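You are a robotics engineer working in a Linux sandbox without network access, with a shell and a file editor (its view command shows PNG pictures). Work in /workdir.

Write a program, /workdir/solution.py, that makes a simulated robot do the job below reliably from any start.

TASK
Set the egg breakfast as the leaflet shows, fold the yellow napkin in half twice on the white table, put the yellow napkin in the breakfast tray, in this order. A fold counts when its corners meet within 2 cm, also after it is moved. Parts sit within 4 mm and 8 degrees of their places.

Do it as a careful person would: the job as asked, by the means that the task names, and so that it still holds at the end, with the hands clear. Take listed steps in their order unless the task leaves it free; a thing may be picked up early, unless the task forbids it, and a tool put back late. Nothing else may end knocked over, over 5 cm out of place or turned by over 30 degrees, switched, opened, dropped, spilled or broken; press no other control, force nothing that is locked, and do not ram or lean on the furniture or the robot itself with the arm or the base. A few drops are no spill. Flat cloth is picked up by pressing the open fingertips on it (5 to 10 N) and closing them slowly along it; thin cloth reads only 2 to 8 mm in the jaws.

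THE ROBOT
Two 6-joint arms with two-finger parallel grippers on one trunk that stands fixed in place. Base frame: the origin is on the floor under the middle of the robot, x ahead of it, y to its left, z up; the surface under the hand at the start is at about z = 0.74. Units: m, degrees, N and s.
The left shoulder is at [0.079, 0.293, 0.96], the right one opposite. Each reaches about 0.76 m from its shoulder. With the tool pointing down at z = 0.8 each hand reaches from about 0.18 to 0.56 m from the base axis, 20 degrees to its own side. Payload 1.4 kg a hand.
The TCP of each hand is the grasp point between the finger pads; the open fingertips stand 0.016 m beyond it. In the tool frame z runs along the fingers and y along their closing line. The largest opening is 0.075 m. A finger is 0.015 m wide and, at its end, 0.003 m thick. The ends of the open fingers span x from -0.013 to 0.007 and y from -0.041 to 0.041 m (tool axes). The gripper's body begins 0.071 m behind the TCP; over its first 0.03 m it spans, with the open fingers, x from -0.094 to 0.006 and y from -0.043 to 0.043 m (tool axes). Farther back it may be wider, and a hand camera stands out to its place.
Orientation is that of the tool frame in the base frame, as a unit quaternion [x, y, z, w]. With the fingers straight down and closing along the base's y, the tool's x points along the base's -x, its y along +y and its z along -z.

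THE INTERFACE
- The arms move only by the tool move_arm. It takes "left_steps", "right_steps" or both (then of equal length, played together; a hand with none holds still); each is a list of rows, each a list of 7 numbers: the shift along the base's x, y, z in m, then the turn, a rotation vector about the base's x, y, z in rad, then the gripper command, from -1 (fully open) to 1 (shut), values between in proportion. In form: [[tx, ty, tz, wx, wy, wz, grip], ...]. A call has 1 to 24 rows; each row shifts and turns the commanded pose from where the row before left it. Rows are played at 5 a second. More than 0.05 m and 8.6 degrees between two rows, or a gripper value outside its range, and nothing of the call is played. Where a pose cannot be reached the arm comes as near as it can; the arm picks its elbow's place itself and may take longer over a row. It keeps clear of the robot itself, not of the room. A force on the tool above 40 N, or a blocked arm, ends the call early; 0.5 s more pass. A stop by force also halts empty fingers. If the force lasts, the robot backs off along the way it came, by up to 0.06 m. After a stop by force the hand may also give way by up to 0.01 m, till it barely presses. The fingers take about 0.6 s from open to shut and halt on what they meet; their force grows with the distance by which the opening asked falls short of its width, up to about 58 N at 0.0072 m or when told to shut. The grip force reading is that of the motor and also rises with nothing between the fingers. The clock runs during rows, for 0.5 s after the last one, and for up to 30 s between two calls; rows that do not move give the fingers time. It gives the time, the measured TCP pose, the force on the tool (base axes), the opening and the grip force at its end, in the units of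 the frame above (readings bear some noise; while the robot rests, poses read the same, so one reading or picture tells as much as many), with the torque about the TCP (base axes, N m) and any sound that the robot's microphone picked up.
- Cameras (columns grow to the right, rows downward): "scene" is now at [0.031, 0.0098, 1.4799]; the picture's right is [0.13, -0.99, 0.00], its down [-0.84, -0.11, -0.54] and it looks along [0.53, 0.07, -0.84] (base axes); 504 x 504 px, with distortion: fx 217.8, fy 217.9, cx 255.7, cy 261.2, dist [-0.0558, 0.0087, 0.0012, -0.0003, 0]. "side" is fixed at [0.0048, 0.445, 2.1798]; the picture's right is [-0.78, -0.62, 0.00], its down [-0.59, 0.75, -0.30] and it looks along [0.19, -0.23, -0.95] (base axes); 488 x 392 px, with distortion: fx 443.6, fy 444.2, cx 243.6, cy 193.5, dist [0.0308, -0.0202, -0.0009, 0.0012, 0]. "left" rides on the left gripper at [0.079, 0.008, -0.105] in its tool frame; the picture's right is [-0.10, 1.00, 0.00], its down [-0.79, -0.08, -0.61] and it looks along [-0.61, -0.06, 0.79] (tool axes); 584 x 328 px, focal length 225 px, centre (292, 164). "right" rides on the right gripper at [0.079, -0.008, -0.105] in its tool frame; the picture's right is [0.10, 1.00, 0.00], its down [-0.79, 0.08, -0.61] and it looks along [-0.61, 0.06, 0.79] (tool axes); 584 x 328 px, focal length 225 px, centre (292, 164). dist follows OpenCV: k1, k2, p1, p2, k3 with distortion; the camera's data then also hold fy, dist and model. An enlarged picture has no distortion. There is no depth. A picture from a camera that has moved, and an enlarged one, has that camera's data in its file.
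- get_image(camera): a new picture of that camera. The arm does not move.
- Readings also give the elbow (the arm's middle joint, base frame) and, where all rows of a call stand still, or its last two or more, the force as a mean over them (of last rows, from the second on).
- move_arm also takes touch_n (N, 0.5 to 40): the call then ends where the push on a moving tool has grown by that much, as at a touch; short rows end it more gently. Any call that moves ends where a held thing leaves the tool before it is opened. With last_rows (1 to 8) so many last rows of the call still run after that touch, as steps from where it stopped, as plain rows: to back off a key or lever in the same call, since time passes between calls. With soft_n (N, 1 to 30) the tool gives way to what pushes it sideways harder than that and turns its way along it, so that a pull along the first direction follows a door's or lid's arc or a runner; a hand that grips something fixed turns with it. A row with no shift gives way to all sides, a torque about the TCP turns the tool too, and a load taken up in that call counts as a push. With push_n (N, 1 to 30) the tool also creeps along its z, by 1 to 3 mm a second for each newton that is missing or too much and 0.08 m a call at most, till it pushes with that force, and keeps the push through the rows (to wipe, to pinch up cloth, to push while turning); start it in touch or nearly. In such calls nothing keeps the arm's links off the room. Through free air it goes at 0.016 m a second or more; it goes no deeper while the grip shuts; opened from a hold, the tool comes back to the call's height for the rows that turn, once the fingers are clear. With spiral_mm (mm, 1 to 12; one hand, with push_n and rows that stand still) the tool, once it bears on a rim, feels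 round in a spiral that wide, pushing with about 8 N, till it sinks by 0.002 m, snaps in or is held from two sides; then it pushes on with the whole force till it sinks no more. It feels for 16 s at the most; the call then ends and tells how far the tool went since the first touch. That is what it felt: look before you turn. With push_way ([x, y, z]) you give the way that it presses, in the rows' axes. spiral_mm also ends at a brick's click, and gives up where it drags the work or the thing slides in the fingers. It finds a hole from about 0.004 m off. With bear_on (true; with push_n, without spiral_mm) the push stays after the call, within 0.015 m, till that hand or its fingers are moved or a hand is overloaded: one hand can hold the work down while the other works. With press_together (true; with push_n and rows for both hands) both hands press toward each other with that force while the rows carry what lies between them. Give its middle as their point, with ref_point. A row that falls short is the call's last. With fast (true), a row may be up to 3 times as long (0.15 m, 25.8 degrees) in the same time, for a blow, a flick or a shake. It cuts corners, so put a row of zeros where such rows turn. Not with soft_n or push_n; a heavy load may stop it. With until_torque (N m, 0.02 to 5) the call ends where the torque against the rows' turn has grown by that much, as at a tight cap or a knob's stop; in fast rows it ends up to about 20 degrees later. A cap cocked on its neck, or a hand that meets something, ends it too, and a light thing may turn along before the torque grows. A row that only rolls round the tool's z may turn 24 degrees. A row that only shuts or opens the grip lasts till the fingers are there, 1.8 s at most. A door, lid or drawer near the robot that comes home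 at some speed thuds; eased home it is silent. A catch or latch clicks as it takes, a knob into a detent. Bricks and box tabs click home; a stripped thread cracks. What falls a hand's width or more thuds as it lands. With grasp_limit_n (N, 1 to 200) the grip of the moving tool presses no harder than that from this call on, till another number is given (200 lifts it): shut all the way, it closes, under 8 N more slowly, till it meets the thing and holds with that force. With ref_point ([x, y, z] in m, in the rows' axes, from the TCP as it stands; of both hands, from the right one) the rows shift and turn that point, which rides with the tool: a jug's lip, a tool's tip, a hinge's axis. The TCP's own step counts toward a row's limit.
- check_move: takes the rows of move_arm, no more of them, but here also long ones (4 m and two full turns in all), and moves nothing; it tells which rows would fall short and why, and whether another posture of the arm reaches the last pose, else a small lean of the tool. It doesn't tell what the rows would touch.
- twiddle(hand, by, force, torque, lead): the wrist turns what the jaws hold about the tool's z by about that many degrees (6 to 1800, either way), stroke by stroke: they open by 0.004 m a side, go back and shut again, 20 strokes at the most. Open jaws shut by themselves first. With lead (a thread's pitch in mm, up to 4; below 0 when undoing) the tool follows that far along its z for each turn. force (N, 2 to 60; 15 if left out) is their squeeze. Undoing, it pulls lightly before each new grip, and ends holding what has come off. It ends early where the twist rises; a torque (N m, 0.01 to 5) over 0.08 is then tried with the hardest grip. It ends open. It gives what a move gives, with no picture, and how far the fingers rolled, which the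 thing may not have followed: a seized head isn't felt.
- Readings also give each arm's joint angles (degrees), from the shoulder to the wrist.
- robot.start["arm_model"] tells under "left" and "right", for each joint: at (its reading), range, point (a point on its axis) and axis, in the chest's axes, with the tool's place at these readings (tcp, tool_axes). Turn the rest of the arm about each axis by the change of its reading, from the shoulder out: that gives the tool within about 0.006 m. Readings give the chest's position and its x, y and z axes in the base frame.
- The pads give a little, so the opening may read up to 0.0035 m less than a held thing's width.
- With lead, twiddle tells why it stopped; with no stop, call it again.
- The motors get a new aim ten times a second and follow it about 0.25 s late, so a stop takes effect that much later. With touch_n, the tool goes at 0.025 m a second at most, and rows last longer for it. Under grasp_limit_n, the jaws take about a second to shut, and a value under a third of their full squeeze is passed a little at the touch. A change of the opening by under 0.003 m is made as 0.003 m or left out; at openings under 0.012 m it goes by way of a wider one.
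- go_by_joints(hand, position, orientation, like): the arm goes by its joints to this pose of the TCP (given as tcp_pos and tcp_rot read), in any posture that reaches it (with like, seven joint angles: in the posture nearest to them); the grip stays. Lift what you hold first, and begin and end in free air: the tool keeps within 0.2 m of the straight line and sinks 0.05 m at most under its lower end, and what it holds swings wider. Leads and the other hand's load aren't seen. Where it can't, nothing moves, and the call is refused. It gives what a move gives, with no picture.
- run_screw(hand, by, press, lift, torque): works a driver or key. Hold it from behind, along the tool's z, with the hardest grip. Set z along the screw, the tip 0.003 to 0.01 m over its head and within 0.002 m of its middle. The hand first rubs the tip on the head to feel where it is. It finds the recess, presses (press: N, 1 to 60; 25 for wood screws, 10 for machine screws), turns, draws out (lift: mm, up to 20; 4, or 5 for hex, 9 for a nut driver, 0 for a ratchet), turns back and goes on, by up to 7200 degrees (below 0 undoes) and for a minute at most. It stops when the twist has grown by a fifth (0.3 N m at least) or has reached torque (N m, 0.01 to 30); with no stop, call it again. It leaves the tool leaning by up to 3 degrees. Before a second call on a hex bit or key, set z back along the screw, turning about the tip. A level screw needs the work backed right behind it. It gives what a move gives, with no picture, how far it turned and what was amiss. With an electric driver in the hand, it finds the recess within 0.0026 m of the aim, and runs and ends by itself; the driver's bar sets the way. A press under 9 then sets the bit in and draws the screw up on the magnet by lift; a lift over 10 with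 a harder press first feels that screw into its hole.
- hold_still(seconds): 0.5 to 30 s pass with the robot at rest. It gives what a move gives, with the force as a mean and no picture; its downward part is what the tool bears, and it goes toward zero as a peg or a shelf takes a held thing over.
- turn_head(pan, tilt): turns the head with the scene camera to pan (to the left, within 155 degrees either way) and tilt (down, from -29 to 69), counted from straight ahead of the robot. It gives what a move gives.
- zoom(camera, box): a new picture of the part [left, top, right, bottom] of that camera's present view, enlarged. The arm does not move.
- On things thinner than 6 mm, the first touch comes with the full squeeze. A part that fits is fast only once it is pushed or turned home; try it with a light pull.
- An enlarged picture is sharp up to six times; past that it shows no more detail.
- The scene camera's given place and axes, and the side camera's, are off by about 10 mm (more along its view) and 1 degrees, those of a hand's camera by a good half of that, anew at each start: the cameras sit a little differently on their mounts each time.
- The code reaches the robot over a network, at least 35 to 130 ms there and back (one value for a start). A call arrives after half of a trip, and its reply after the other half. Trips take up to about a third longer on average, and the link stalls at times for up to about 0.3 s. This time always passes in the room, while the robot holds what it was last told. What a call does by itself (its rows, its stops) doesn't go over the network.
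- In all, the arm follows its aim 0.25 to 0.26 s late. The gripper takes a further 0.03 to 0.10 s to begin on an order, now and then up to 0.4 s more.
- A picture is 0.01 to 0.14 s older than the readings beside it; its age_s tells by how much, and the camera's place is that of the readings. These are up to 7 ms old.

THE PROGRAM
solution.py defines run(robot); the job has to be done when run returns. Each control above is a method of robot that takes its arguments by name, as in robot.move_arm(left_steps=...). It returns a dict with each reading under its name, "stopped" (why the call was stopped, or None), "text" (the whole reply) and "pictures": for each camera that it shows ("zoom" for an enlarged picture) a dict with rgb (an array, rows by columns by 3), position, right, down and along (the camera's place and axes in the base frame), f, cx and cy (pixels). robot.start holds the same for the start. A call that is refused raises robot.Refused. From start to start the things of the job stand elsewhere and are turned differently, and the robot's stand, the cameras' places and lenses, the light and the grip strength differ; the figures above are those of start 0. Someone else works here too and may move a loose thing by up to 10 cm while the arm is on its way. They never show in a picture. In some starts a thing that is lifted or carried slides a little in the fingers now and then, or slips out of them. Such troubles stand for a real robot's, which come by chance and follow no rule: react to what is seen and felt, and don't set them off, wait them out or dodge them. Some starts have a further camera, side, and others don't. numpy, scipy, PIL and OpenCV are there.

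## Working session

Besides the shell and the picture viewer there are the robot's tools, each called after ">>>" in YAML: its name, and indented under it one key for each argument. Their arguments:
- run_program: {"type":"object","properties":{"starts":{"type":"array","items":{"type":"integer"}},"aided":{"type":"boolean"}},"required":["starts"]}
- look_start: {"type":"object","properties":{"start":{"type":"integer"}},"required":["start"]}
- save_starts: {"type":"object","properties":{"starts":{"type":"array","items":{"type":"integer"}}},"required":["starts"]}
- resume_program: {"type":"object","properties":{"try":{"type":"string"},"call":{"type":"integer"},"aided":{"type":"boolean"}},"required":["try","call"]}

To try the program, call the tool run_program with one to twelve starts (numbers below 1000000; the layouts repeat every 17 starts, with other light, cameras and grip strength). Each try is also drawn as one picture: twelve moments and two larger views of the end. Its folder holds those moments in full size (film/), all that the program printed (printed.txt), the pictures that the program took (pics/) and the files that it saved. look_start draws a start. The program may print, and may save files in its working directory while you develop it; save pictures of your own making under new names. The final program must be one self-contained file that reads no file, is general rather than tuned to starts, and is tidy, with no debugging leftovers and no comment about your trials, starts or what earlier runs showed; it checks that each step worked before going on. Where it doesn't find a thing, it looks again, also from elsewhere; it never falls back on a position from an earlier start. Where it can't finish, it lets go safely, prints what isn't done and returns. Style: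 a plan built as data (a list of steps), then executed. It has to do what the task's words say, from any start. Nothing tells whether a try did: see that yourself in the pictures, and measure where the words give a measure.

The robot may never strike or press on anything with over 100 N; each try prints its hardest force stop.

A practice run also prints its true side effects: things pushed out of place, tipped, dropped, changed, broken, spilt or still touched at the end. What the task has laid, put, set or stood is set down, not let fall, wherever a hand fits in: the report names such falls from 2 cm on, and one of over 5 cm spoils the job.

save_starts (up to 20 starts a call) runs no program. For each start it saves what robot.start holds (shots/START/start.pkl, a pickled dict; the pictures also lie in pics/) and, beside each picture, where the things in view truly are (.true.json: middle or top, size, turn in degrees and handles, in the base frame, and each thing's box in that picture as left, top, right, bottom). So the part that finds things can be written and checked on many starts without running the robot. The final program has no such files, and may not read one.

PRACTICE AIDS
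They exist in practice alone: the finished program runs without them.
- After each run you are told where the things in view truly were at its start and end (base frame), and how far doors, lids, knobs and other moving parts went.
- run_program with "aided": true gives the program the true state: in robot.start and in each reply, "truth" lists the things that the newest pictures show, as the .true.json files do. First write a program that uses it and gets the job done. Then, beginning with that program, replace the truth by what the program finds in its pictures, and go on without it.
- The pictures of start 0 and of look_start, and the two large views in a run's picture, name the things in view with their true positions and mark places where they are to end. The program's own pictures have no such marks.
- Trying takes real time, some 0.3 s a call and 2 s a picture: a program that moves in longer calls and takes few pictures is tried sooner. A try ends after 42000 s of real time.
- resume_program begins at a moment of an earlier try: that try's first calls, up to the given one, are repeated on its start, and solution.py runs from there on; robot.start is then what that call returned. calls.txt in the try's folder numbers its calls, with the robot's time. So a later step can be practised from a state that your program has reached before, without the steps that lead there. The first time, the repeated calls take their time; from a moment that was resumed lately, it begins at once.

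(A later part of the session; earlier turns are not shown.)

>>> run_program:
  starts: [379,374,376,367,368,369,371,373,366,377]
  aided: true

```text
start 379: the program ran to its end; ended at 141 s after 75 calls; force stops 0; side effects: none; picture: runs/046_start379/film.png
truly, at the start (base frame, m): breakfast tray middle [0.479, -0.115, 0.751], turned -90.0 degrees; egg cup middle [0.425, -0.315, 0.765], turned -91.0 degrees; brown boiled egg middle [0.51, -0.504, 0.768], turned 26.0 degrees; egg cup middle [0.423, -0.383, 0.765], turned -91.0 degrees; white boiled egg middle [0.5, -0.317, 0.776], turned -91.0 degrees; salt shaker middle [0.575, -0.319, 0.772], turned -91.0 degrees; pepper shaker middle [0.573, -0.387, 0.772], turned -91.0 degrees; wooden egg spoon middle [0.344, -0.348, 0.756], turned -91.0 degrees; yellow napkin middle [0.443, 0.202, 0.742], its own corners [[0.612, 0.016, 0.74], [0.632, 0.369, 0.74], [0.273, 0.386, 0.74], [0.252, 0.038, 0.74]], 100% lying open; white table top [0.596, -0.29, 0.74], turned 90.0 degrees; breakfast tray top [0.421, -0.115, 0.746], turned -90.0 degrees; egg cup tray middle [0.449, -0.35, 0.748], turned -91.0 degrees
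truly, at the end (base frame, m): breakfast tray middle [0.475, -0.115, 0.751], turned -90.0 degrees; egg cup middle [0.425, -0.315, 0.765], turned -91.0 degrees; brown boiled egg middle [0.51, -0.504, 0.768], turned 26.0 degrees; egg cup middle [0.423, -0.383, 0.765], turned -91.0 degrees; white boiled egg middle [0.5, -0.317, 0.776], turned -91.0 degrees; salt shaker middle [0.575, -0.319, 0.772], turned -91.0 degrees; pepper shaker middle [0.573, -0.387, 0.772], turned -91.0 degrees; wooden egg spoon middle [0.536, -0.115, 0.754], turned -92.0 degrees; yellow napkin middle [0.443, 0.202, 0.742], its own corners [[0.612, 0.016, 0.74], [0.632, 0.369, 0.74], [0.273, 0.386, 0.74], [0.252, 0.038, 0.74]], 100% lying open; white table top [0.596, -0.29, 0.74], turned 90.0 degrees; breakfast tray top [0.418, -0.115, 0.746], turned -90.0 degrees; leaflet middle [0.79, -0.091, 0.873], turned -93.0 degrees; egg cup tray middle [0.449, -0.35, 0.748], turned -91.0 degrees
7 [([7.0, 0.2, 0.5], 0, 0), 'the tray is not where it was', (True, False, ([-0.0, -17.8, -4.5], 143, -2)), 'the wooden egg spoon cannot be told from the tray there', (False, False, ([-0.0, -17.8, -4.5], 143, -2))]

start 374: the program ran to its end; ended at 110 s after 59 calls; force stops 0; side effects: none; picture: runs/046_start374/film.png
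truly, at the start (base frame, m): breakfast tray middle [0.46, -0.02, 0.751], turned -96.0 degrees; egg cup middle [0.412, -0.222, 0.765], turned -91.0 degrees; brown boiled egg middle [0.511, -0.377, 0.768], turned -163.0 degrees; egg cup middle [0.43, -0.411, 0.761], turned 118.0 degrees; white boiled egg middle [0.487, -0.224, 0.776], turned -91.0 degrees; salt shaker middle [0.562, -0.225, 0.772], turned -91.0 degrees; pepper shaker middle [0.561, -0.293, 0.772], turned -91.0 degrees; wooden egg spoon middle [0.331, -0.256, 0.756], turned -91.0 degrees; yellow napkin middle [0.44, 0.291, 0.742], its own corners [[0.619, 0.115, 0.74], [0.62, 0.469, 0.74], [0.26, 0.465, 0.74], [0.259, 0.116, 0.74]], 100% lying open; white table top [0.596, -0.19, 0.74], turned 90.0 degrees; breakfast tray top [0.403, -0.014, 0.746], turned -96.0 degrees; egg cup tray middle [0.436, -0.257, 0.748], turned -91.0 degrees
truly, at the end (base frame, m): breakfast tray middle [0.458, -0.02, 0.751], turned -96.0 degrees; egg cup middle [0.412, -0.222, 0.765], turned -91.0 degrees; brown boiled egg middle [0.511, -0.377, 0.768], turned -163.0 degrees; egg cup middle [0.43, -0.411, 0.761], turned 118.0 degrees; white boiled egg middle [0.487, -0.224, 0.776], turned -91.0 degrees; salt shaker middle [0.562, -0.225, 0.772], turned -91.0 degrees; pepper shaker middle [0.561, -0.293, 0.772], turned -91.0 degrees; wooden egg spoon middle [0.537, -0.029, 0.76], turned -96.0 degrees; yellow napkin middle [0.44, 0.291, 0.741], its own corners [[0.618, 0.113, 0.74], [0.62, 0.469, 0.74], [0.26, 0.466, 0.74], [0.259, 0.116, 0.74]], 100% lying open; white table top [0.596, -0.19, 0.74], turned 90.0 degrees; breakfast tray top [0.401, -0.014, 0.746], turned -96.0 degrees
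-7 [([-6.3, -0.0, 1.5], 1, 1), (True, True, ([0.7, 0.7, 1.5], 0, 0))]

start 376: the program ran to its end; ended at 108 s after 59 calls; force stops 0; side effects: none; picture: runs/046_start376/film.png
truly, at the start (base frame, m): breakfast tray middle [0.522, -0.155, 0.751], turned -84.0 degrees; egg cup middle [0.528, -0.554, 0.761], turned 168.0 degrees; brown boiled egg middle [0.538, -0.445, 0.776], turned -94.0 degrees; egg cup middle [0.465, -0.41, 0.765], turned 130.0 degrees; white boiled egg middle [0.542, -0.377, 0.776], turned -94.0 degrees; salt shaker middle [0.617, -0.382, 0.772], turned -94.0 degrees; pepper shaker middle [0.613, -0.45, 0.772], turned -94.0 degrees; wooden egg spoon middle [0.385, -0.401, 0.756], turned -94.0 degrees; yellow napkin middle [0.515, 0.129, 0.742], its own corners [[0.693, -0.049, 0.74], [0.696, 0.305, 0.74], [0.336, 0.304, 0.74], [0.333, -0.045, 0.74]], 100% lying open; white table top [0.646, -0.34, 0.74], turned 90.0 degrees; breakfast tray top [0.465, -0.162, 0.746], turned -84.0 degrees; egg cup tray middle [0.49, -0.407, 0.748], turned -94.0 degrees
truly, at the end (base frame, m): breakfast tray middle [0.522, -0.155, 0.751], turned -84.0 degrees; egg cup middle [0.528, -0.554, 0.761], turned 168.0 degrees; brown boiled egg middle [0.538, -0.445, 0.776], turned -94.0 degrees; egg cup middle [0.465, -0.41, 0.765], turned 130.0 degrees; white boiled egg middle [0.542, -0.377, 0.776], turned -94.0 degrees; salt shaker middle [0.617, -0.382, 0.772], turned -94.0 degrees; pepper shaker middle [0.613, -0.45, 0.772], turned -94.0 degrees; wooden egg spoon middle [0.602, -0.148, 0.76], turned -84.0 degrees; yellow napkin middle [0.515, 0.129, 0.742], its own corners [[0.693, -0.048, 0.74], [0.696, 0.305, 0.74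], [0.336, 0.305, 0.74], [0.333, -0.045, 0.74]], 100% lying open; white table top [0.646, -0.34, 0.74], turned 90.0 degrees; breakfast tray top [0.465, -0.162, 0.746], turned -84.0 degrees
-7 [([-5.7, 1.2, 1.5], 0, 0), (True, True, ([1.4, 1.5, 1.5], 0, 0))]

start 367: the program ran to its end; ended at 80 s after 49 calls; force stops 0; side effects: none; picture: runs/046_start367/film.png
truly, at the start (base frame, m): breakfast tray middle [0.525, -0.217, 0.751], turned -93.0 degrees; egg cup middle [0.482, -0.416, 0.765], turned -89.0 degrees; brown boiled egg middle [0.56, -0.587, 0.768], turned 35.0 degrees; egg cup middle [0.452, -0.602, 0.761], turned 121.0 degrees; white boiled egg middle [0.512, -0.475, 0.772], turned -4.0 degrees; salt shaker middle [0.632, -0.412, 0.772], turned -89.0 degrees; pepper shaker middle [0.634, -0.48, 0.772], turned -89.0 degrees; wooden egg spoon middle [0.403, -0.453, 0.756], turned -89.0 degrees; yellow napkin middle [0.523, 0.123, 0.742], its own corners [[0.702, -0.053, 0.74], [0.703, 0.3, 0.74], [0.343, 0.298, 0.74], [0.341, -0.052, 0.74]], 100% lying open; white table top [0.646, -0.39, 0.74], turned 90.0 degrees; breakfast tray top [0.467, -0.214, 0.746], turned -93.0 degrees; egg cup tray middle [0.508, -0.45, 0.748], turned -89.0 degrees
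truly, at the end (base frame, m): breakfast tray middle [0.525, -0.217, 0.751], turned -93.0 degrees; egg cup middle [0.482, -0.416, 0.765], turned -89.0 degrees; brown boiled egg middle [0.56, -0.587, 0.768], turned 35.0 degrees; egg cup middle [0.452, -0.602, 0.761], turned 121.0 degrees; white boiled egg middle [0.512, -0.475, 0.772], turned -4.0 degrees; salt shaker middle [0.632, -0.412, 0.772], turned -89.0 degrees; pepper shaker middle [0.634, -0.48, 0.772], turned -89.0 degrees; wooden egg spoon middle [0.603, -0.216, 0.759], turned -92.0 degrees; yellow napkin middle [0.523, 0.123, 0.742], its own corners [[0.702, -0.053, 0.74], [0.703, 0.3, 0.74], [0.343, 0.298, 0.74], [0.341, -0.052, 0.74]], 100% lying open; white table top [0.646, -0.39, 0.74], turned 90.0 degrees; breakfast tray top [0.467, -0.214, 0.746], turned -93.0 degrees
-7 [([-5.1, -1.0, 0.5], 0, 1)]

start 368: the program ran to its end; ended at 111 s after 61 calls; force stops 0; side effects: none; picture: runs/046_start368/film.png
truly, at the start (base frame, m): breakfast tray middle [0.406, -0.057, 0.751], turned -89.0 degrees; egg cup middle [0.394, -0.274, 0.765], turned 153.0 degrees; brown boiled egg middle [0.356, -0.457, 0.768], turned 4.0 degrees; egg cup middle [0.39, -0.349, 0.765], turned -87.0 degrees; white boiled egg middle [0.427, -0.465, 0.768], turned 31.0 degrees; salt shaker middle [0.536, -0.274, 0.772], turned -87.0 degrees; pepper shaker middle [0.54, -0.342, 0.772], turned -87.0 degrees; wooden egg spoon middle [0.308, -0.32, 0.756], turned -87.0 degrees; yellow napkin middle [0.393, 0.259, 0.742], its own corners [[0.582, 0.094, 0.74], [0.562, 0.447, 0.74], [0.203, 0.422, 0.74], [0.223, 0.074, 0.74]], 100% lying open; white table top [0.546, -0.24, 0.74], turned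 90.0 degrees; breakfast tray top [0.349, -0.058, 0.746], turned -89.0 degrees; egg cup tray middle [0.413, -0.314, 0.748], turned -87.0 degrees
truly, at the end (base frame, m): breakfast tray middle [0.409, -0.057, 0.751], turned -89.0 degrees; egg cup middle [0.394, -0.274, 0.765], turned 153.0 degrees; brown boiled egg middle [0.356, -0.457, 0.768], turned 4.0 degrees; egg cup middle [0.39, -0.349, 0.765], turned -87.0 degrees; white boiled egg middle [0.427, -0.465, 0.768], turned 31.0 degrees; salt shaker middle [0.536, -0.274, 0.772], turned -87.0 degrees; pepper shaker middle [0.54, -0.342, 0.772], turned -87.0 degrees; wooden egg spoon middle [0.488, -0.055, 0.759], turned -88.0 degrees; yellow napkin middle [0.393, 0.259, 0.742], its own corners [[0.582, 0.094, 0.74], [0.562, 0.447, 0.74], [0.203, 0.422, 0.74], [0.223, 0.074, 0.74]], 100% lying open; white table top [0.546, -0.24, 0.74], turned 90.0 degrees; breakfast tray top [0.351, -0.058, 0.746], turned -89.0 degrees
7 [([7.4, 1.1, 0.5], 0, 0), (True, True, ([-0.6, 0.2, 0.5], 0, 1))]

start 369: the program ran to its end; ended at 138 s after 82 calls; force stops 0; side effects: none; picture: runs/046_start369/film.png
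truly, at the start (base frame, m): breakfast tray middle [0.461, -0.113, 0.751], turned -94.0 degrees; egg cup middle [0.422, -0.314, 0.765], turned 1.0 degrees; brown boiled egg middle [0.509, -0.395, 0.776], turned -91.0 degrees; egg cup middle [0.437, -0.496, 0.761], turned 83.0 degrees; white boiled egg middle [0.441, -0.387, 0.772], turned 91.0 degrees; salt shaker middle [0.585, -0.328, 0.772], turned -91.0 degrees; pepper shaker middle [0.584, -0.396, 0.772], turned -91.0 degrees; wooden egg spoon middle [0.355, -0.359, 0.756], turned -91.0 degrees; yellow napkin middle [0.441, 0.207, 0.742], its own corners [[0.632, 0.044, 0.74], [0.607, 0.397, 0.74], [0.249, 0.368, 0.74], [0.273, 0.019, 0.74]], 100% lying open; white table top [0.596, -0.29, 0.74], turned 90.0 degrees; breakfast tray top [0.404, -0.11, 0.746], turned -94.0 degrees; egg cup tray middle [0.46, -0.36, 0.748], turned -91.0 degrees
truly, at the end (base frame, m): breakfast tray middle [0.461, -0.113, 0.751], turned -94.0 degrees; egg cup middle [0.422, -0.314, 0.765], turned 1.0 degrees; brown boiled egg middle [0.509, -0.395, 0.776], turned -91.0 degrees; egg cup middle [0.437, -0.496, 0.761], turned 83.0 degrees; white boiled egg middle [0.441, -0.387, 0.772], turned 91.0 degrees; salt shaker middle [0.585, -0.328, 0.772], turned -91.0 degrees; pepper shaker middle [0.584, -0.396, 0.772], turned -91.0 degrees; wooden egg spoon middle [0.54, -0.119, 0.759], turned -93.0 degrees; yellow napkin middle [0.441, 0.207, 0.742], its own corners [[0.632, 0.044, 0.74], [0.607, 0.397, 0.74], [0.249, 0.368, 0.74], [0.273, 0.019, 0.74]], 100% lying open; white table top [0.596, -0.29, 0.74], turned 90.0 degrees; breakfast tray top [0.404, -0.11, 0.746], turned -94.0 degrees
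-7 [([-5.5, 0.0, 0.5], 0, 1), (True, False, ([3.5, -0.4, 0.5], 0, 1)), (True, True, ([0.5, 0.4, 0.5], 0, 1))]

start 371: the program ran to its end; ended at 120 s after 65 calls; force stops 0; side effects: none; picture: runs/046_start371/film.png
truly, at the start (base frame, m): breakfast tray middle [0.477, -0.071, 0.751], turned 92.0 degrees; egg cup middle [0.405, -0.352, 0.765], turned 90.0 degrees; brown boiled egg middle [0.398, -0.307, 0.765], turned 53.0 degrees; egg cup middle [0.5, -0.441, 0.761], turned 12.0 degrees; white boiled egg middle [0.428, -0.456, 0.768], turned -26.0 degrees; salt shaker middle [0.583, -0.276, 0.772], turned -90.0 degrees; pepper shaker middle [0.583, -0.344, 0.772], turned -90.0 degrees; wooden egg spoon middle [0.353, -0.311, 0.756], turned -90.0 degrees; yellow napkin middle [0.471, 0.249, 0.742], its own corners [[0.65, 0.073, 0.74], [0.651, 0.426, 0.74], [0.29, 0.423, 0.74], [0.29, 0.074, 0.74]], 100% lying open; white table top [0.596, -0.24, 0.74], turned 90.0 degrees; breakfast tray top [0.535, -0.069, 0.746], turned 92.0 degrees; egg cup tray middle [0.458, -0.31, 0.748], turned -90.0 degrees
truly, at the end (base frame, m): breakfast tray middle [0.477, -0.071, 0.751], turned 92.0 degrees; egg cup middle [0.405, -0.352, 0.765], turned 90.0 degrees; brown boiled egg middle [0.398, -0.307, 0.765], turned 53.0 degrees; egg cup middle [0.5, -0.441, 0.761], turned 12.0 degrees; white boiled egg middle [0.428, -0.456, 0.768], turned -26.0 degrees; salt shaker middle [0.583, -0.276, 0.772], turned -90.0 degrees; pepper shaker middle [0.583, -0.344, 0.772], turned -90.0 degrees; wooden egg spoon middle [0.399, -0.072, 0.759], turned 91.0 degrees; yellow napkin middle [0.471, 0.249, 0.742], its own corners [[0.65, 0.073,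 0.74], [0.651, 0.426, 0.74], [0.29, 0.423, 0.74], [0.29, 0.074, 0.74]], 100% lying open; white table top [0.596, -0.24, 0.74], turned 90.0 degrees; breakfast tray top [0.535, -0.069, 0.746], turned 92.0 degrees
-7 [([-3.2, 0.4, 0.5], 0, 0), (True, True, ([1.7, -0.8, 0.5], 0, -1))]

start 373: the program ran to its end; ended at 104 s after 59 calls; force stops 0; side effects: none; picture: runs/046_start373/film.png
truly, at the start (base frame, m): breakfast tray middle [0.495, -0.242, 0.751], turned -92.0 degrees; egg cup middle [0.439, -0.506, 0.765], turned 89.0 degrees; brown boiled egg middle [0.508, -0.494, 0.776], turned -90.0 degrees; egg cup middle [0.479, -0.614, 0.761], turned 131.0 degrees; white boiled egg middle [0.508, -0.426, 0.776], turned -90.0 degrees; salt shaker middle [0.583, -0.426, 0.772], turned -90.0 degrees; pepper shaker middle [0.583, -0.494, 0.772], turned -90.0 degrees; wooden egg spoon middle [0.353, -0.46, 0.756], turned -90.0 degrees; yellow napkin middle [0.473, 0.113, 0.742], its own corners [[0.623, -0.089, 0.74], [0.678, 0.26, 0.74], [0.321, 0.312, 0.74], [0.267, -0.033, 0.74]], 100% lying open; white table top [0.596, -0.39, 0.74], turned 90.0 degrees; breakfast tray top [0.437, -0.24, 0.746], turned -92.0 degrees; egg cup tray middle [0.458, -0.46, 0.748], turned -90.0 degrees
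truly, at the end (base frame, m): breakfast tray middle [0.495, -0.242, 0.751], turned -92.0 degrees; egg cup middle [0.439, -0.506, 0.765], turned 89.0 degrees; brown boiled egg middle [0.508, -0.494, 0.776], turned -90.0 degrees; egg cup middle [0.479, -0.614, 0.761], turned 131.0 degrees; white boiled egg middle [0.508, -0.426, 0.776], turned -90.0 degrees; salt shaker middle [0.583, -0.426, 0.772], turned -90.0 degrees; pepper shaker middle [0.583, -0.494, 0.772], turned -90.0 degrees; wooden egg spoon middle [0.575, -0.246, 0.759], turned -92.0 degrees; yellow napkin middle [0.473, 0.113, 0.742], its own corners [[0.623, -0.089, 0.74], [0.678, 0.26, 0.74], [0.321, 0.312, 0.74], [0.267, -0.033, 0.74]], 100% lying open; white table top [0.596, -0.39, 0.74], turned 90.0 degrees; breakfast tray top [0.437, -0.24, 0.746], turned -92.0 degrees; egg cup tray middle [0.458, -0.46, 0.748], turned -90.0 degrees
-7 [([-5.8, 0.0, 0.5], 0, 0), (True, True, ([1.2, 1.3, 0.5], 0, 0))]

start 366: the program ran to its end; ended at 106 s after 61 calls; force stops 0; side effects: none; picture: runs/046_start366/film.png
truly, at the start (base frame, m): breakfast tray middle [0.526, -0.123, 0.751], turned -92.0 degrees; egg cup middle [0.513, -0.317, 0.765], turned -172.0 degrees; brown boiled egg middle [0.451, -0.481, 0.768], turned -64.0 degrees; egg cup middle [0.496, -0.393, 0.765], turned -89.0 degrees; white boiled egg middle [0.549, -0.484, 0.768], turned -4.0 degrees; salt shaker middle [0.645, -0.323, 0.772], turned -89.0 degrees; pepper shaker middle [0.646, -0.391, 0.772], turned -89.0 degrees; wooden egg spoon middle [0.416, -0.36, 0.756], turned -89.0 degrees; yellow napkin middle [0.529, 0.217, 0.742], its own corners [[0.695, 0.029, 0.74], [0.72, 0.382, 0.74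], [0.361, 0.403, 0.74], [0.336, 0.055, 0.74]], 100% lying open; white table top [0.646, -0.29, 0.74], turned 90.0 degrees; breakfast tray top [0.469, -0.121, 0.746], turned -92.0 degrees; egg cup tray middle [0.521, -0.359, 0.748], turned -89.0 degrees
truly, at the end (base frame, m): breakfast tray middle [0.527, -0.123, 0.751], turned -92.0 degrees; egg cup middle [0.513, -0.317, 0.765], turned -172.0 degrees; brown boiled egg middle [0.451, -0.481, 0.768], turned -64.0 degrees; egg cup middle [0.496, -0.393, 0.765], turned -89.0 degrees; white boiled egg middle [0.549, -0.484, 0.768], turned -4.0 degrees; salt shaker middle [0.645, -0.323, 0.772], turned -89.0 degrees; pepper shaker middle [0.646, -0.391, 0.772], turned -89.0 degrees; wooden egg spoon middle [0.604, -0.123, 0.761], turned -93.0 degrees; yellow napkin middle [0.529, 0.217, 0.742], its own corners [[0.695, 0.029, 0.74], [0.72, 0.382, 0.74], [0.361, 0.403, 0.74], [0.336, 0.055, 0.74]], 100% lying open; white table top [0.646, -0.29, 0.74], turned 90.0 degrees; breakfast tray top [0.469, -0.121, 0.746], turned -92.0 degrees
7 [([8.3, -0.5, 0.5], 0, 0), (True, True, ([-2.7, -1.8, 2.5], 90, -1))]

start 377: the program ran to its end; ended at 147 s after 66 calls; force stops 0; side effects: none; picture: runs/046_start377/film.png
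truly, at the start (base frame, m): breakfast tray middle [0.502, -0.083, 0.751], turned -82.0 degrees; egg cup middle [0.483, -0.276, 0.765], turned -90.0 degrees; brown boiled egg middle [0.47, -0.344, 0.772], turned -161.0 degrees; egg cup middle [0.489, -0.45, 0.761], turned -88.0 degrees; white boiled egg middle [0.558, -0.276, 0.776], turned -90.0 degrees; salt shaker middle [0.633, -0.276, 0.772], turned -90.0 degrees; pepper shaker middle [0.633, -0.344, 0.772], turned -90.0 degrees; wooden egg spoon middle [0.403, -0.311, 0.756], turned -90.0 degrees; yellow napkin middle [0.484, 0.279, 0.742], its own corners [[0.669, 0.109, 0.74], [0.657, 0.463, 0.74], [0.298, 0.447, 0.74], [0.309, 0.098, 0.74]], 100% lying open; white table top [0.646, -0.24, 0.74], turned 90.0 degrees; breakfast tray top [0.445, -0.091, 0.746], turned -82.0 degrees; egg cup tray middle [0.508, -0.31, 0.748], turned -90.0 degrees
truly, at the end (base frame, m): breakfast tray middle [0.502, -0.083, 0.751], turned -82.0 degrees; egg cup middle [0.483, -0.276, 0.765], turned -90.0 degrees; brown boiled egg middle [0.47, -0.344, 0.772], turned -161.0 degrees; egg cup middle [0.489, -0.45, 0.761], turned -88.0 degrees; white boiled egg middle [0.558, -0.276, 0.776], turned -90.0 degrees; salt shaker middle [0.633, -0.276, 0.772], turned -90.0 degrees; pepper shaker middle [0.633, -0.344, 0.772], turned -90.0 degrees; wooden egg spoon middle [0.583, -0.083, 0.759], turned -82.0 degrees; yellow napkin middle [0.484, 0.279, 0.742], its own corners [[0.669, 0.109, 0.74], [0.657, 0.463, 0.74], [0.298, 0.447, 0.74], [0.309, 0.098, 0.74]], 100% lying open; white table top [0.646, -0.24, 0.74], turned 90.0 degrees; breakfast tray top [0.445, -0.091, 0.746], turned -82.0 degrees; egg cup tray middle [0.508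, -0.31, 0.748], turned -90.0 degrees; leaflet middle [0.865, -0.086, 0.873], turned -89.0 degrees
7 [([11.1, 0.4, 0.5], 0, 0), 'the wooden egg spoon is not in the fingers', (True, False, ([11.3, 1.4, 0.5], 0, 0)), 'the wooden egg spoon cannot be told from the tray there', (False, False, ([11.3, 1.4, 0.5], 0, 0))]
```

```bash
cd /workdir; cp tmp/final_044.py solution.py; for s in 379 367 366 377 369; do echo "=== $s"; cut -c1-230 runs/046_start$s/log.txt; done; for s in 374 376 368 371 373; do echo "=== $s"; grep -E "judge|sight|insert" runs/046_start$s/log.txt | cut -c1-200; done
```

```text
=== 379
[11 t=26 r=71] calib 3
[11 t=26 r=71] == wooden egg spoon
[13 t=26 r=95] survey 2 [(3, 0), (4, 0), (3, 0), (3, 0), (7, 0), (5, 0), (12, 0)]
[17 t=47 r=146]   inspect [0.93]  err[2.9, -1.2, 2.9] tilt 0/0 
[19 t=49 r=153]   follow [0.9]  err[2.2, -1.4, 2.7] tilt 0/0 tool[2.5, 1.0, 23.8]
[21 t=51 r=157]   follow [0.87]  err[2.0, -1.7, 2.7] tilt 0/0 tool[0.1, 1.1, 12.1]
[22 t=52 r=161] picked gap 9.2 tilt 12 q [-8, 26, 126, 33, 11, -92] place q [24, 55, 77, 28, 2, -64] 
[25 t=57 r=177]   sight [0.67, 0.74] T0.69 err[1.2, 0.9, 1.0] tilt 21/21 off[3.2, 6.1, 24.5] 21d held[2.2, 0.2, 14.3] true[2.0, 5.2, 23.5]
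[28 t=59 r=183]   sight [0.74, 0.83] T0.70 err[1.0, 0.4, 0.7] tilt 21/21 off[11.0, -0.4, 10.2] 21d held[2.2, 0.3, 14.6] true[10.0, -0.8, 9.5]
[31 t=61 r=189]   sight [0.74, 0.87] T0.70 err[0.5, 0.5, 0.3] tilt 20/21 off[6.5, -2.3, 8.8] 20d held[1.8, 0.3, 16.0] true[6.0, -2.8, 8.5]
[34 t=62 r=196]   sight [0.82] T0.67 err[0.0, 1.2, -0.3] tilt 21/22 off[7.0, 3.4, 15.2] 21d held[1.7, 0.2, 16.4] true[7.0, 2.2, 15.5]
[35 t=66 r=209]   insert 0.0 high 0.9 [7.0, 0.2, 2.5] 22 1
[43 t=80 r=248]   judge wooden 1.78 [7.0, 0.4, 1.1, -0.5, -0.3, -0.3] [7.0, 0.2, 0.5] 0 0
[43 t=80 r=248]   check [0.7, 0.72] T0.71 err[0.0, 0.2, 0.6] tilt 1/0 
[43 t=80 r=248] RESULT wooden egg spoon False [7.0, 0.2, 0.5] 0 0 tray [0.478, -0.115]
[43 t=80 r=248] overrun [ 0. -7.  0.]
[43 t=80 r=248] == wooden egg spoon
[62 t=100 r=330]   check []  err[0.0, 17.8, 4.5] tilt 0/143 
[62 t=100 r=330] TROUBLE the tray is not where it was ([-0.0, -17.8, -4.5], 143, -2)
[62 t=100 r=330] overrun None
[62 t=100 r=330] == wooden egg spoon
[70 t=111 r=408] survey 5 [(3, 0), (3, 0), (3, 0), (3, 0), (6, 0), (6, 0), (10, 0)]
[73 t=138 r=457]   inspect [0.54]  err[0.0, -1.5, 0.4] tilt 1/143 
[75 t=141 r=465]   follow [0.48, 0.57]  err[-0.7, -2.2, 2.9] tilt 1/143 tool[1.0, -2.7, 20.6]
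[75 t=141 r=465] TROUBLE the wooden egg spoon cannot be told from the tray there ([-0.0, -17.8, -4.5], 143, -2)
=== 367
[11 t=24 r=72] calib 3
[11 t=24 r=72] == wooden egg spoon
[13 t=24 r=106] survey 2 [(7, 0), (9, 0), (9, 0), (8, 0), (8, 0), (8, 0), (17, 0)]
[16 t=43 r=158]   inspect [0.96]  err[5.6, -9.3, 2.6] tilt 0/0 
[18 t=46 r=165]   follow [0.93]  err[5.3, -10.2, 2.3] tilt 1/0 tool[2.8, -0.7, 23.8]
[20 t=47 r=170]   follow [0.91]  err[5.3, -10.6, 1.7] tilt 1/0 tool[1.5, 0.5, 11.0]
[21 t=48 r=174] picked gap 9.4 tilt 12 q [-28, 35, 109, 28, -8, 65] place q [8, 52, 79, 27, -13, 105] 
[25 t=55 r=198]   sight [0.56, 0.59] T0.74 err[-0.6, -0.7, 2.7] tilt 20/20 off[-2.1, 6.6, 26.2] 20d held[2.4, -0.1, 12.3] true[-1.5, 7.2, 23.5]
[28 t=56 r=205]   sight [0.49, 0.59] T0.76 err[-0.2, -0.7, 3.7] tilt 20/20 off[-5.5, 2.3, 16.2] 20d held[1.2, -0.2, 11.8] true[-5.3, 3.0, 12.5]
[29 t=60 r=214]   insert 0.0 high 5.7 [-7.3, 2.9, 5.5] 21 0
[32 t=62 r=220]   sight [0.49, 0.58] T0.77 err[0.7, -0.9, 4.3] tilt 20/20 off[-5.4, -0.9, 20.8] 20d held[1.1, -0.2, 11.8] true[-6.1, -0.0, 16.5]
[35 t=63 r=226]   sight [0.6, 0.6] T0.75 err[-0.7, -1.4, 3.4] tilt 21/21 off[-9.2, 4.5, 16.9] 21d held[2.2, -0.2, 12.1] true[-8.4, 5.9, 13.5]
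[38 t=64 r=231]   sight [0.67, 0.79] T0.76 err[0.7, -1.5, 3.1] tilt 20/20 off[-5.4, -2.5, 11.6] 20d held[1.2, -0.2, 12.5] true[-6.1, -1.0, 8.5]
[41 t=66 r=237]   sight [0.69, 0.84] T0.77 err[0.8, -0.5, 3.2] tilt 20/20 off[-6.3, -0.6, 9.7] 20d held[1.1, -0.2, 12.7] true[-7.1, -0.1, 6.5]
[42 t=69 r=250]   insert 2.5 high 3.5 [-6.1, -1.0, 3.5] 21 1
[49 t=80 r=282]   judge wooden 0.64 [-2.7, -0.6, 1.0, 2.2, 0.2, 0.4] [-5.1, -1.0, 0.5] 0 1
[49 t=80 r=282]   check [0.75, 0.75] T0.78 err[2.3, 0.4, 0.5] tilt 2/0 
[49 t=80 r=282] RESULT wooden egg spoon True [-5.1, -1.0, 0.5] 0 1 tray [0.525, -0.217]
=== 366
[11 t=25 r=77] calib 3
[11 t=25 r=77] == wooden egg spoon
[13 t=25 r=116] survey 2 [(3, 0), (4, 0), (5, 0), (3, 0), (5, 0), (9, 57), (14, 0)]
[17 t=46 r=170]   inspect [0.89]  err[3.7, -2.4, 0.4] tilt 0/0 
[19 t=48 r=178]   follow [0.89]  err[3.1, -2.4, 0.6] tilt 1/0 tool[0.6, -0.0, 22.4]
[21 t=50 r=182]   follow [0.88]  err[3.0, -2.5, 0.8] tilt 1/0 tool[-0.1, 0.2, 11.5]
[22 t=52 r=187] picked gap 9.2 tilt 12 q [-9, 33, 112, 35, 12, -97] place q [21, 58, 68, 27, 4, -66] 
[26 t=58 r=209]   sight [0.76, 0.8] T0.72 err[-0.3, 0.7, 0.1] tilt 20/21 off[-3.1, 1.9, 27.6] 20d held[-0.4, 0.2, 11.2] true[-2.8, 1.2, 27.5]
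[29 t=60 r=214]   sight [0.83] T0.72 err[-0.8, 0.0, -0.8] tilt 21/21 off[7.4, 1.6, 13.7] 21d held[-0.3, 0.1, 11.3] true[8.2, 1.5, 14.5]
[30 t=63 r=223]   insert 0.0 high -0.5 [8.3, -0.5, 2.5] 22 0
[38 t=76 r=257]   judge wooden 1.97 [7.8, -0.3, 1.2, -0.4, -0.1, -0.3] [8.3, -0.5, 0.5] 0 0
[38 t=76 r=257]   check [0.54, 0.72] T0.71 err[-0.5, 0.1, 0.7] tilt 0/0 
[38 t=76 r=257] RESULT wooden egg spoon False [8.3, -0.5, 0.5] 0 0 tray [0.526, -0.123]
[38 t=76 r=257] overrun [-0.3 -7.8  0. ]
[38 t=76 r=257] == wooden egg spoon
[61 t=106 r=351]   judge wooden -0.03 [-1.0, 0.2, 0.4, 5.0, 0.0, -1.5] [-2.7, -1.8, 2.5] 90 -1
[61 t=106 r=351]   check [0.4, 0.4] T0.72 err[1.7, 2.0, -2.1] tilt 5/90 
[61 t=106 r=351] RESULT wooden egg spoon True [-2.7, -1.8, 2.5] 90 -1 tray [0.527, -0.123]
=== 377
[11 t=26 r=71] calib 3
[11 t=26 r=71] == wooden egg spoon
[13 t=26 r=93] survey 2 [(6, 0), (7, 0), (6, 0), (5, 0), (6, 0), (10, 0), (16, 0)]
[17 t=46 r=150]   inspect [0.89]  err[0.9, -4.1, -2.0] tilt 1/0 
[19 t=49 r=157]   follow [0.91]  err[-0.5, -4.0, -1.4] tilt 1/0 tool[0.7, -0.0, 23.0]
[21 t=51 r=161]   follow [0.89]  err[-0.7, -4.0, -1.3] tilt 1/0 tool[0.3, -1.0, 11.6]
[22 t=52 r=165] picked gap 9.2 tilt 12 q [1, 33, 114, 35, 10, -90] place q [27, 60, 65, 32, 4, -73] 
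[25 t=58 r=181]   sight [0.73, 0.82] T0.74 err[-2.2, 1.1, -1.6] tilt 20/21 off[2.3, 4.5, 27.9] 20d held[0.7, 0.2, 10.7] true[4.5, 3.4, 29.5]
[28 t=59 r=188]   sight [0.76, 0.84] T0.75 err[-2.3, 1.2, -1.7] tilt 21/21 off[9.1, 3.6, 16.8] 21d held[0.7, 0.2, 10.6] true[11.4, 2.4, 18.5]
[29 t=63 r=197]   insert 0.0 high -0.7 [11.0, -0.6, 2.5] 22 0
[37 t=77 r=240]   judge wooden 2.72 [10.8, 0.4, 1.5, -0.8, -0.2, -0.1] [11.1, 0.4, 0.5] 0 0
[37 t=77 r=240]   check [0.52, 0.77] T0.79 err[-0.3, -0.0, 1.0] tilt 1/0 
[37 t=77 r=240] RESULT wooden egg spoon False [11.1, 0.4, 0.5] 0 0 tray [0.502, -0.083]
[37 t=77 r=240] overrun [  1.6 -10.7   0. ]
[37 t=77 r=240] == wooden egg spoon
[49 t=92 r=282] TROUBLE the wooden egg spoon is not in the fingers ([11.3, 1.4, 0.5], 0, 0)
[51 t=97 r=293] overrun None
[51 t=97 r=293] == wooden egg spoon
[56 t=106 r=330] survey 2 [(3, 0), (2, 0), (3, 0), (2, 0), (1, 0), (6, 0), (16, 0)]
[59 t=125 r=381]   inspect [0.89]  err[1.7, -0.2, -1.9] tilt 0/0 
[64 t=142 r=425]   follow [0.82]  err[-1.2, -0.1, -1.6] tilt 0/0 tool[4.9, 5.8, 73.0]
[66 t=147 r=444]   follow [0.76, 0.76]  err[-1.9, -0.1, -1.2] tilt 0/0 tool[3.0, 5.0, 27.7]
[66 t=147 r=444] TROUBLE the wooden egg spoon cannot be told from the tray there ([11.3, 1.4, 0.5], 0, 0)
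=== 369
[11 t=26 r=78] calib 3
[11 t=26 r=78] == wooden egg spoon
[13 t=26 r=124] survey 2 [(3, 0), (3, 0), (5, 0), (3, 0), (6, 0), (3, 0), (12, 0)]
[17 t=49 r=183]   inspect [0.91]  err[1.4, -4.1, 2.7] tilt 0/0 
[19 t=51 r=191]   follow [0.9]  err[1.0, -4.6, 2.7] tilt 1/0 tool[3.0, -0.4, 22.3]
[21 t=53 r=195]   follow [0.86]  err[0.9, -4.6, 2.5] tilt 1/0 tool[0.9, 0.4, 13.3]
[22 t=54 r=200] picked gap 9.0 tilt 12 q [-9, 24, 128, 29, 11, -102] place q [26, 48, 89, 17, -1, -66] 
[25 t=59 r=215]   sight [0.76, 0.87] T0.70 err[-0.3, 1.0, -1.1] tilt 20/21 off[-2.9, 3.3, 23.4] 20d held[1.6, 0.1, 15.2] true[-2.7, 2.2, 24.5]
[28 t=61 r=220]   sight [0.77, 0.86] T0.70 err[-0.1, -0.1, 0.7] tilt 21/22 off[-7.7, 0.7, 17.2] 21d held[0.8, -0.0, 13.8] true[-7.6, 0.9, 16.5]
[29 t=64 r=231]   insert 0.0 high 1.0 [-5.5, 0.0, 2.5] 22 0
[37 t=78 r=271]   judge wooden 1.32 [-5.3, -0.1, 1.1, -0.7, -1.1, 0.4] [-5.5, 0.0, 0.5] 0 1
[37 t=78 r=271]   check [0.76, 0.76] T0.72 err[0.2, -0.1, 0.6] tilt 1/0 
[37 t=78 r=271] RESULT wooden egg spoon False [-5.5, 0.0, 0.5] 0 1 tray [0.461, -0.113]
[37 t=78 r=271] overrun [ 0.3  5.3 -0. ]
[37 t=78 r=271] == wooden egg spoon
[60 t=109 r=367]   judge wooden 0.98 [3.7, -1.1, 1.9, 0.6, -0.5, 0.0] [3.5, -0.4, 0.5] 0 1
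[60 t=109 r=367]   check [0.78] T0.73 err[0.1, -0.7, 1.4] tilt 1/0 
[60 t=109 r=367] RESULT wooden egg spoon False [3.5, -0.4, 0.5] 0 1 tray [0.461, -0.113]
[60 t=109 r=367] overrun [-0.2 -3.7  0. ]
[60 t=109 r=367] == wooden egg spoon
[82 t=138 r=458]   judge wooden 0.44 [0.6, -1.0, 2.4, 0.4, -0.7, 0.7] [0.5, 0.4, 0.5] 0 1
[82 t=138 r=458]   check [0.78] T0.72 err[0.1, -1.4, 1.9] tilt 1/0 
[82 t=138 r=458] RESULT wooden egg spoon True [0.5, 0.4, 0.5] 0 1 tray [0.461, -0.113]
=== 374
[25 t=60 r=174]   sight [0.68, 0.75] T0.71 err[-1.8, 0.8, 0.7] tilt 21/21 off[-1.0, 0.6, 25.2] 21d held[0.4, 0.1, 12.3] true[0.8, -0.3, 24.5]
[28 t=62 r=181]   sight [0.76, 0.85] T0.71 err[-1.9, 0.6, 0.3] tilt 21/21 off[-6.4, 2.7, 16.8] 21d held[0.4, 0.2, 12.2] true[-4.5, 2.2, 16.5]
[29 t=66 r=193]   insert 0.0 high 3.0 [-7.5, 1.9, 4.5] 22 0
[37 t=78 r=241]   judge wooden 1.81 [-7.1, -0.2, 1.6, -0.9, -0.9, 0.6] [-6.3, -0.0, 1.5] 1 1
[59 t=110 r=340]   judge wooden 0.4 [0.3, -0.2, 2.2, -0.2, -0.0, 0.1] [0.7, 0.7, 1.5] 0 0
=== 376
[24 t=56 r=167]   sight [0.52, 0.54] T0.70 err[-0.7, -0.1, 1.2] tilt 20/21 off[-3.8, 5.8, 28.7] 20d held[0.3, 0.0, 11.0] true[-3.2, 6.0, 27.5]
[27 t=58 r=173]   sight [0.52, 0.47] T0.73 err[1.0, -0.3, 1.9] tilt 20/21 off[-5.8, 0.0, 13.4] 20d held[-1.0, -0.1, 10.8] true[-6.8, 0.3, 11.5]
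[28 t=61 r=185]   insert 0.0 high 3.4 [-6.9, -0.7, 3.5] 22 -1
[35 t=72 r=219]   judge wooden 0.94 [-3.5, 1.2, 1.2, 1.7, 0.2, -0.6] [-5.7, 1.2, 1.5] 0 0
[59 t=108 r=332]   judge wooden 0.53 [1.5, 0.9, 1.3, -0.3, -0.5, -0.6] [1.4, 1.5, 1.5] 0 0
=== 368
[26 t=60 r=210]   sight [0.69, 0.73] T0.73 err[0.2, -0.7, 1.1] tilt 20/20 off[-0.2, 7.5, 24.6] 20d held[2.5, -0.1, 12.7] true[-0.5, 8.2, 23.5]
[29 t=61 r=216]   sight [0.72, 0.8] T0.72 err[0.4, -0.4, 1.1] tilt 21/20 off[9.8, 1.6, 13.6] 21d held[2.5, -0.0, 12.9] true[9.4, 2.0, 12.5]
[30 t=65 r=227]   insert 0.0 high 1.1 [7.4, 0.1, 2.5] 20 0
[38 t=79 r=268]   judge wooden 1.89 [7.5, 0.5, 1.2, -1.4, -0.4, -0.1] [7.4, 1.1, 0.5] 0 0
[61 t=111 r=368]   judge wooden 0.37 [-0.1, 0.7, 1.6, 0.3, -0.1, 0.8] [-0.6, 0.2, 0.5] 0 1
=== 371
[26 t=65 r=229]   sight [0.54, 0.58] T0.65 err[-1.9, -0.1, 0.4] tilt 21/20 off[-0.3, -3.9, 25.9] 21d held[0.3, -0.3, 10.2] true[1.6, -3.8, 25.5]
[29 t=67 r=236]   sight [0.61, 0.66] T0.63 err[-1.7, -0.2, 0.6] tilt 21/21 off[-9.8, 4.4, 9.1] 21d held[0.2, -0.4, 10.1] true[-8.1, 4.5, 8.5]
[32 t=68 r=242]   sight [0.52, 0.58] T0.64 err[-2.2, 0.2, 0.7] tilt 21/21 off[-7.4, 1.6, 15.2] 21d held[0.2, -0.2, 10.0] true[-5.2, 1.4, 14.5]
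[33 t=72 r=256]   insert 0.0 high 2.1 [-3.3, -0.6, 2.5] 21 0
[41 t=86 r=295]   judge wooden 1.06 [-4.1, -0.3, 2.0, 2.3, 0.0, 0.3] [-3.2, 0.4, 0.5] 0 0
[65 t=120 r=400]   judge wooden 0.66 [1.0, -0.8, 2.7, 2.5, -0.3, 0.2] [1.7, -0.8, 0.5] 0 -1
=== 373
[24 t=55 r=203]   sight [0.59, 0.65] T0.70 err[-0.1, 0.5, 0.1] tilt 20/21 off[-0.2, 9.7, 29.6] 20d held[1.4, 0.3, 10.9] true[-0.1, 9.3, 29.5]
[27 t=57 r=210]   sight [0.69, 0.73] T0.71 err[-0.2, -0.0, -0.0] tilt 21/21 off[-6.0, 2.0, 14.5] 21d held[1.3, 0.1, 10.7] true[-5.8, 2.0, 14.5]
[28 t=60 r=219]   insert 0.0 high 1.4 [-6.8, 0.0, 3.5] 21 0
[35 t=70 r=241]   judge wooden 0.99 [-4.1, 0.1, 1.3, 1.0, 1.2, 0.7] [-5.8, 0.0, 0.5] 0 0
[59 t=104 r=342]   judge wooden 0.51 [0.8, 1.1, 1.6, 1.0, 0.1, 0.2] [1.2, 1.3, 0.5] 0 0
```

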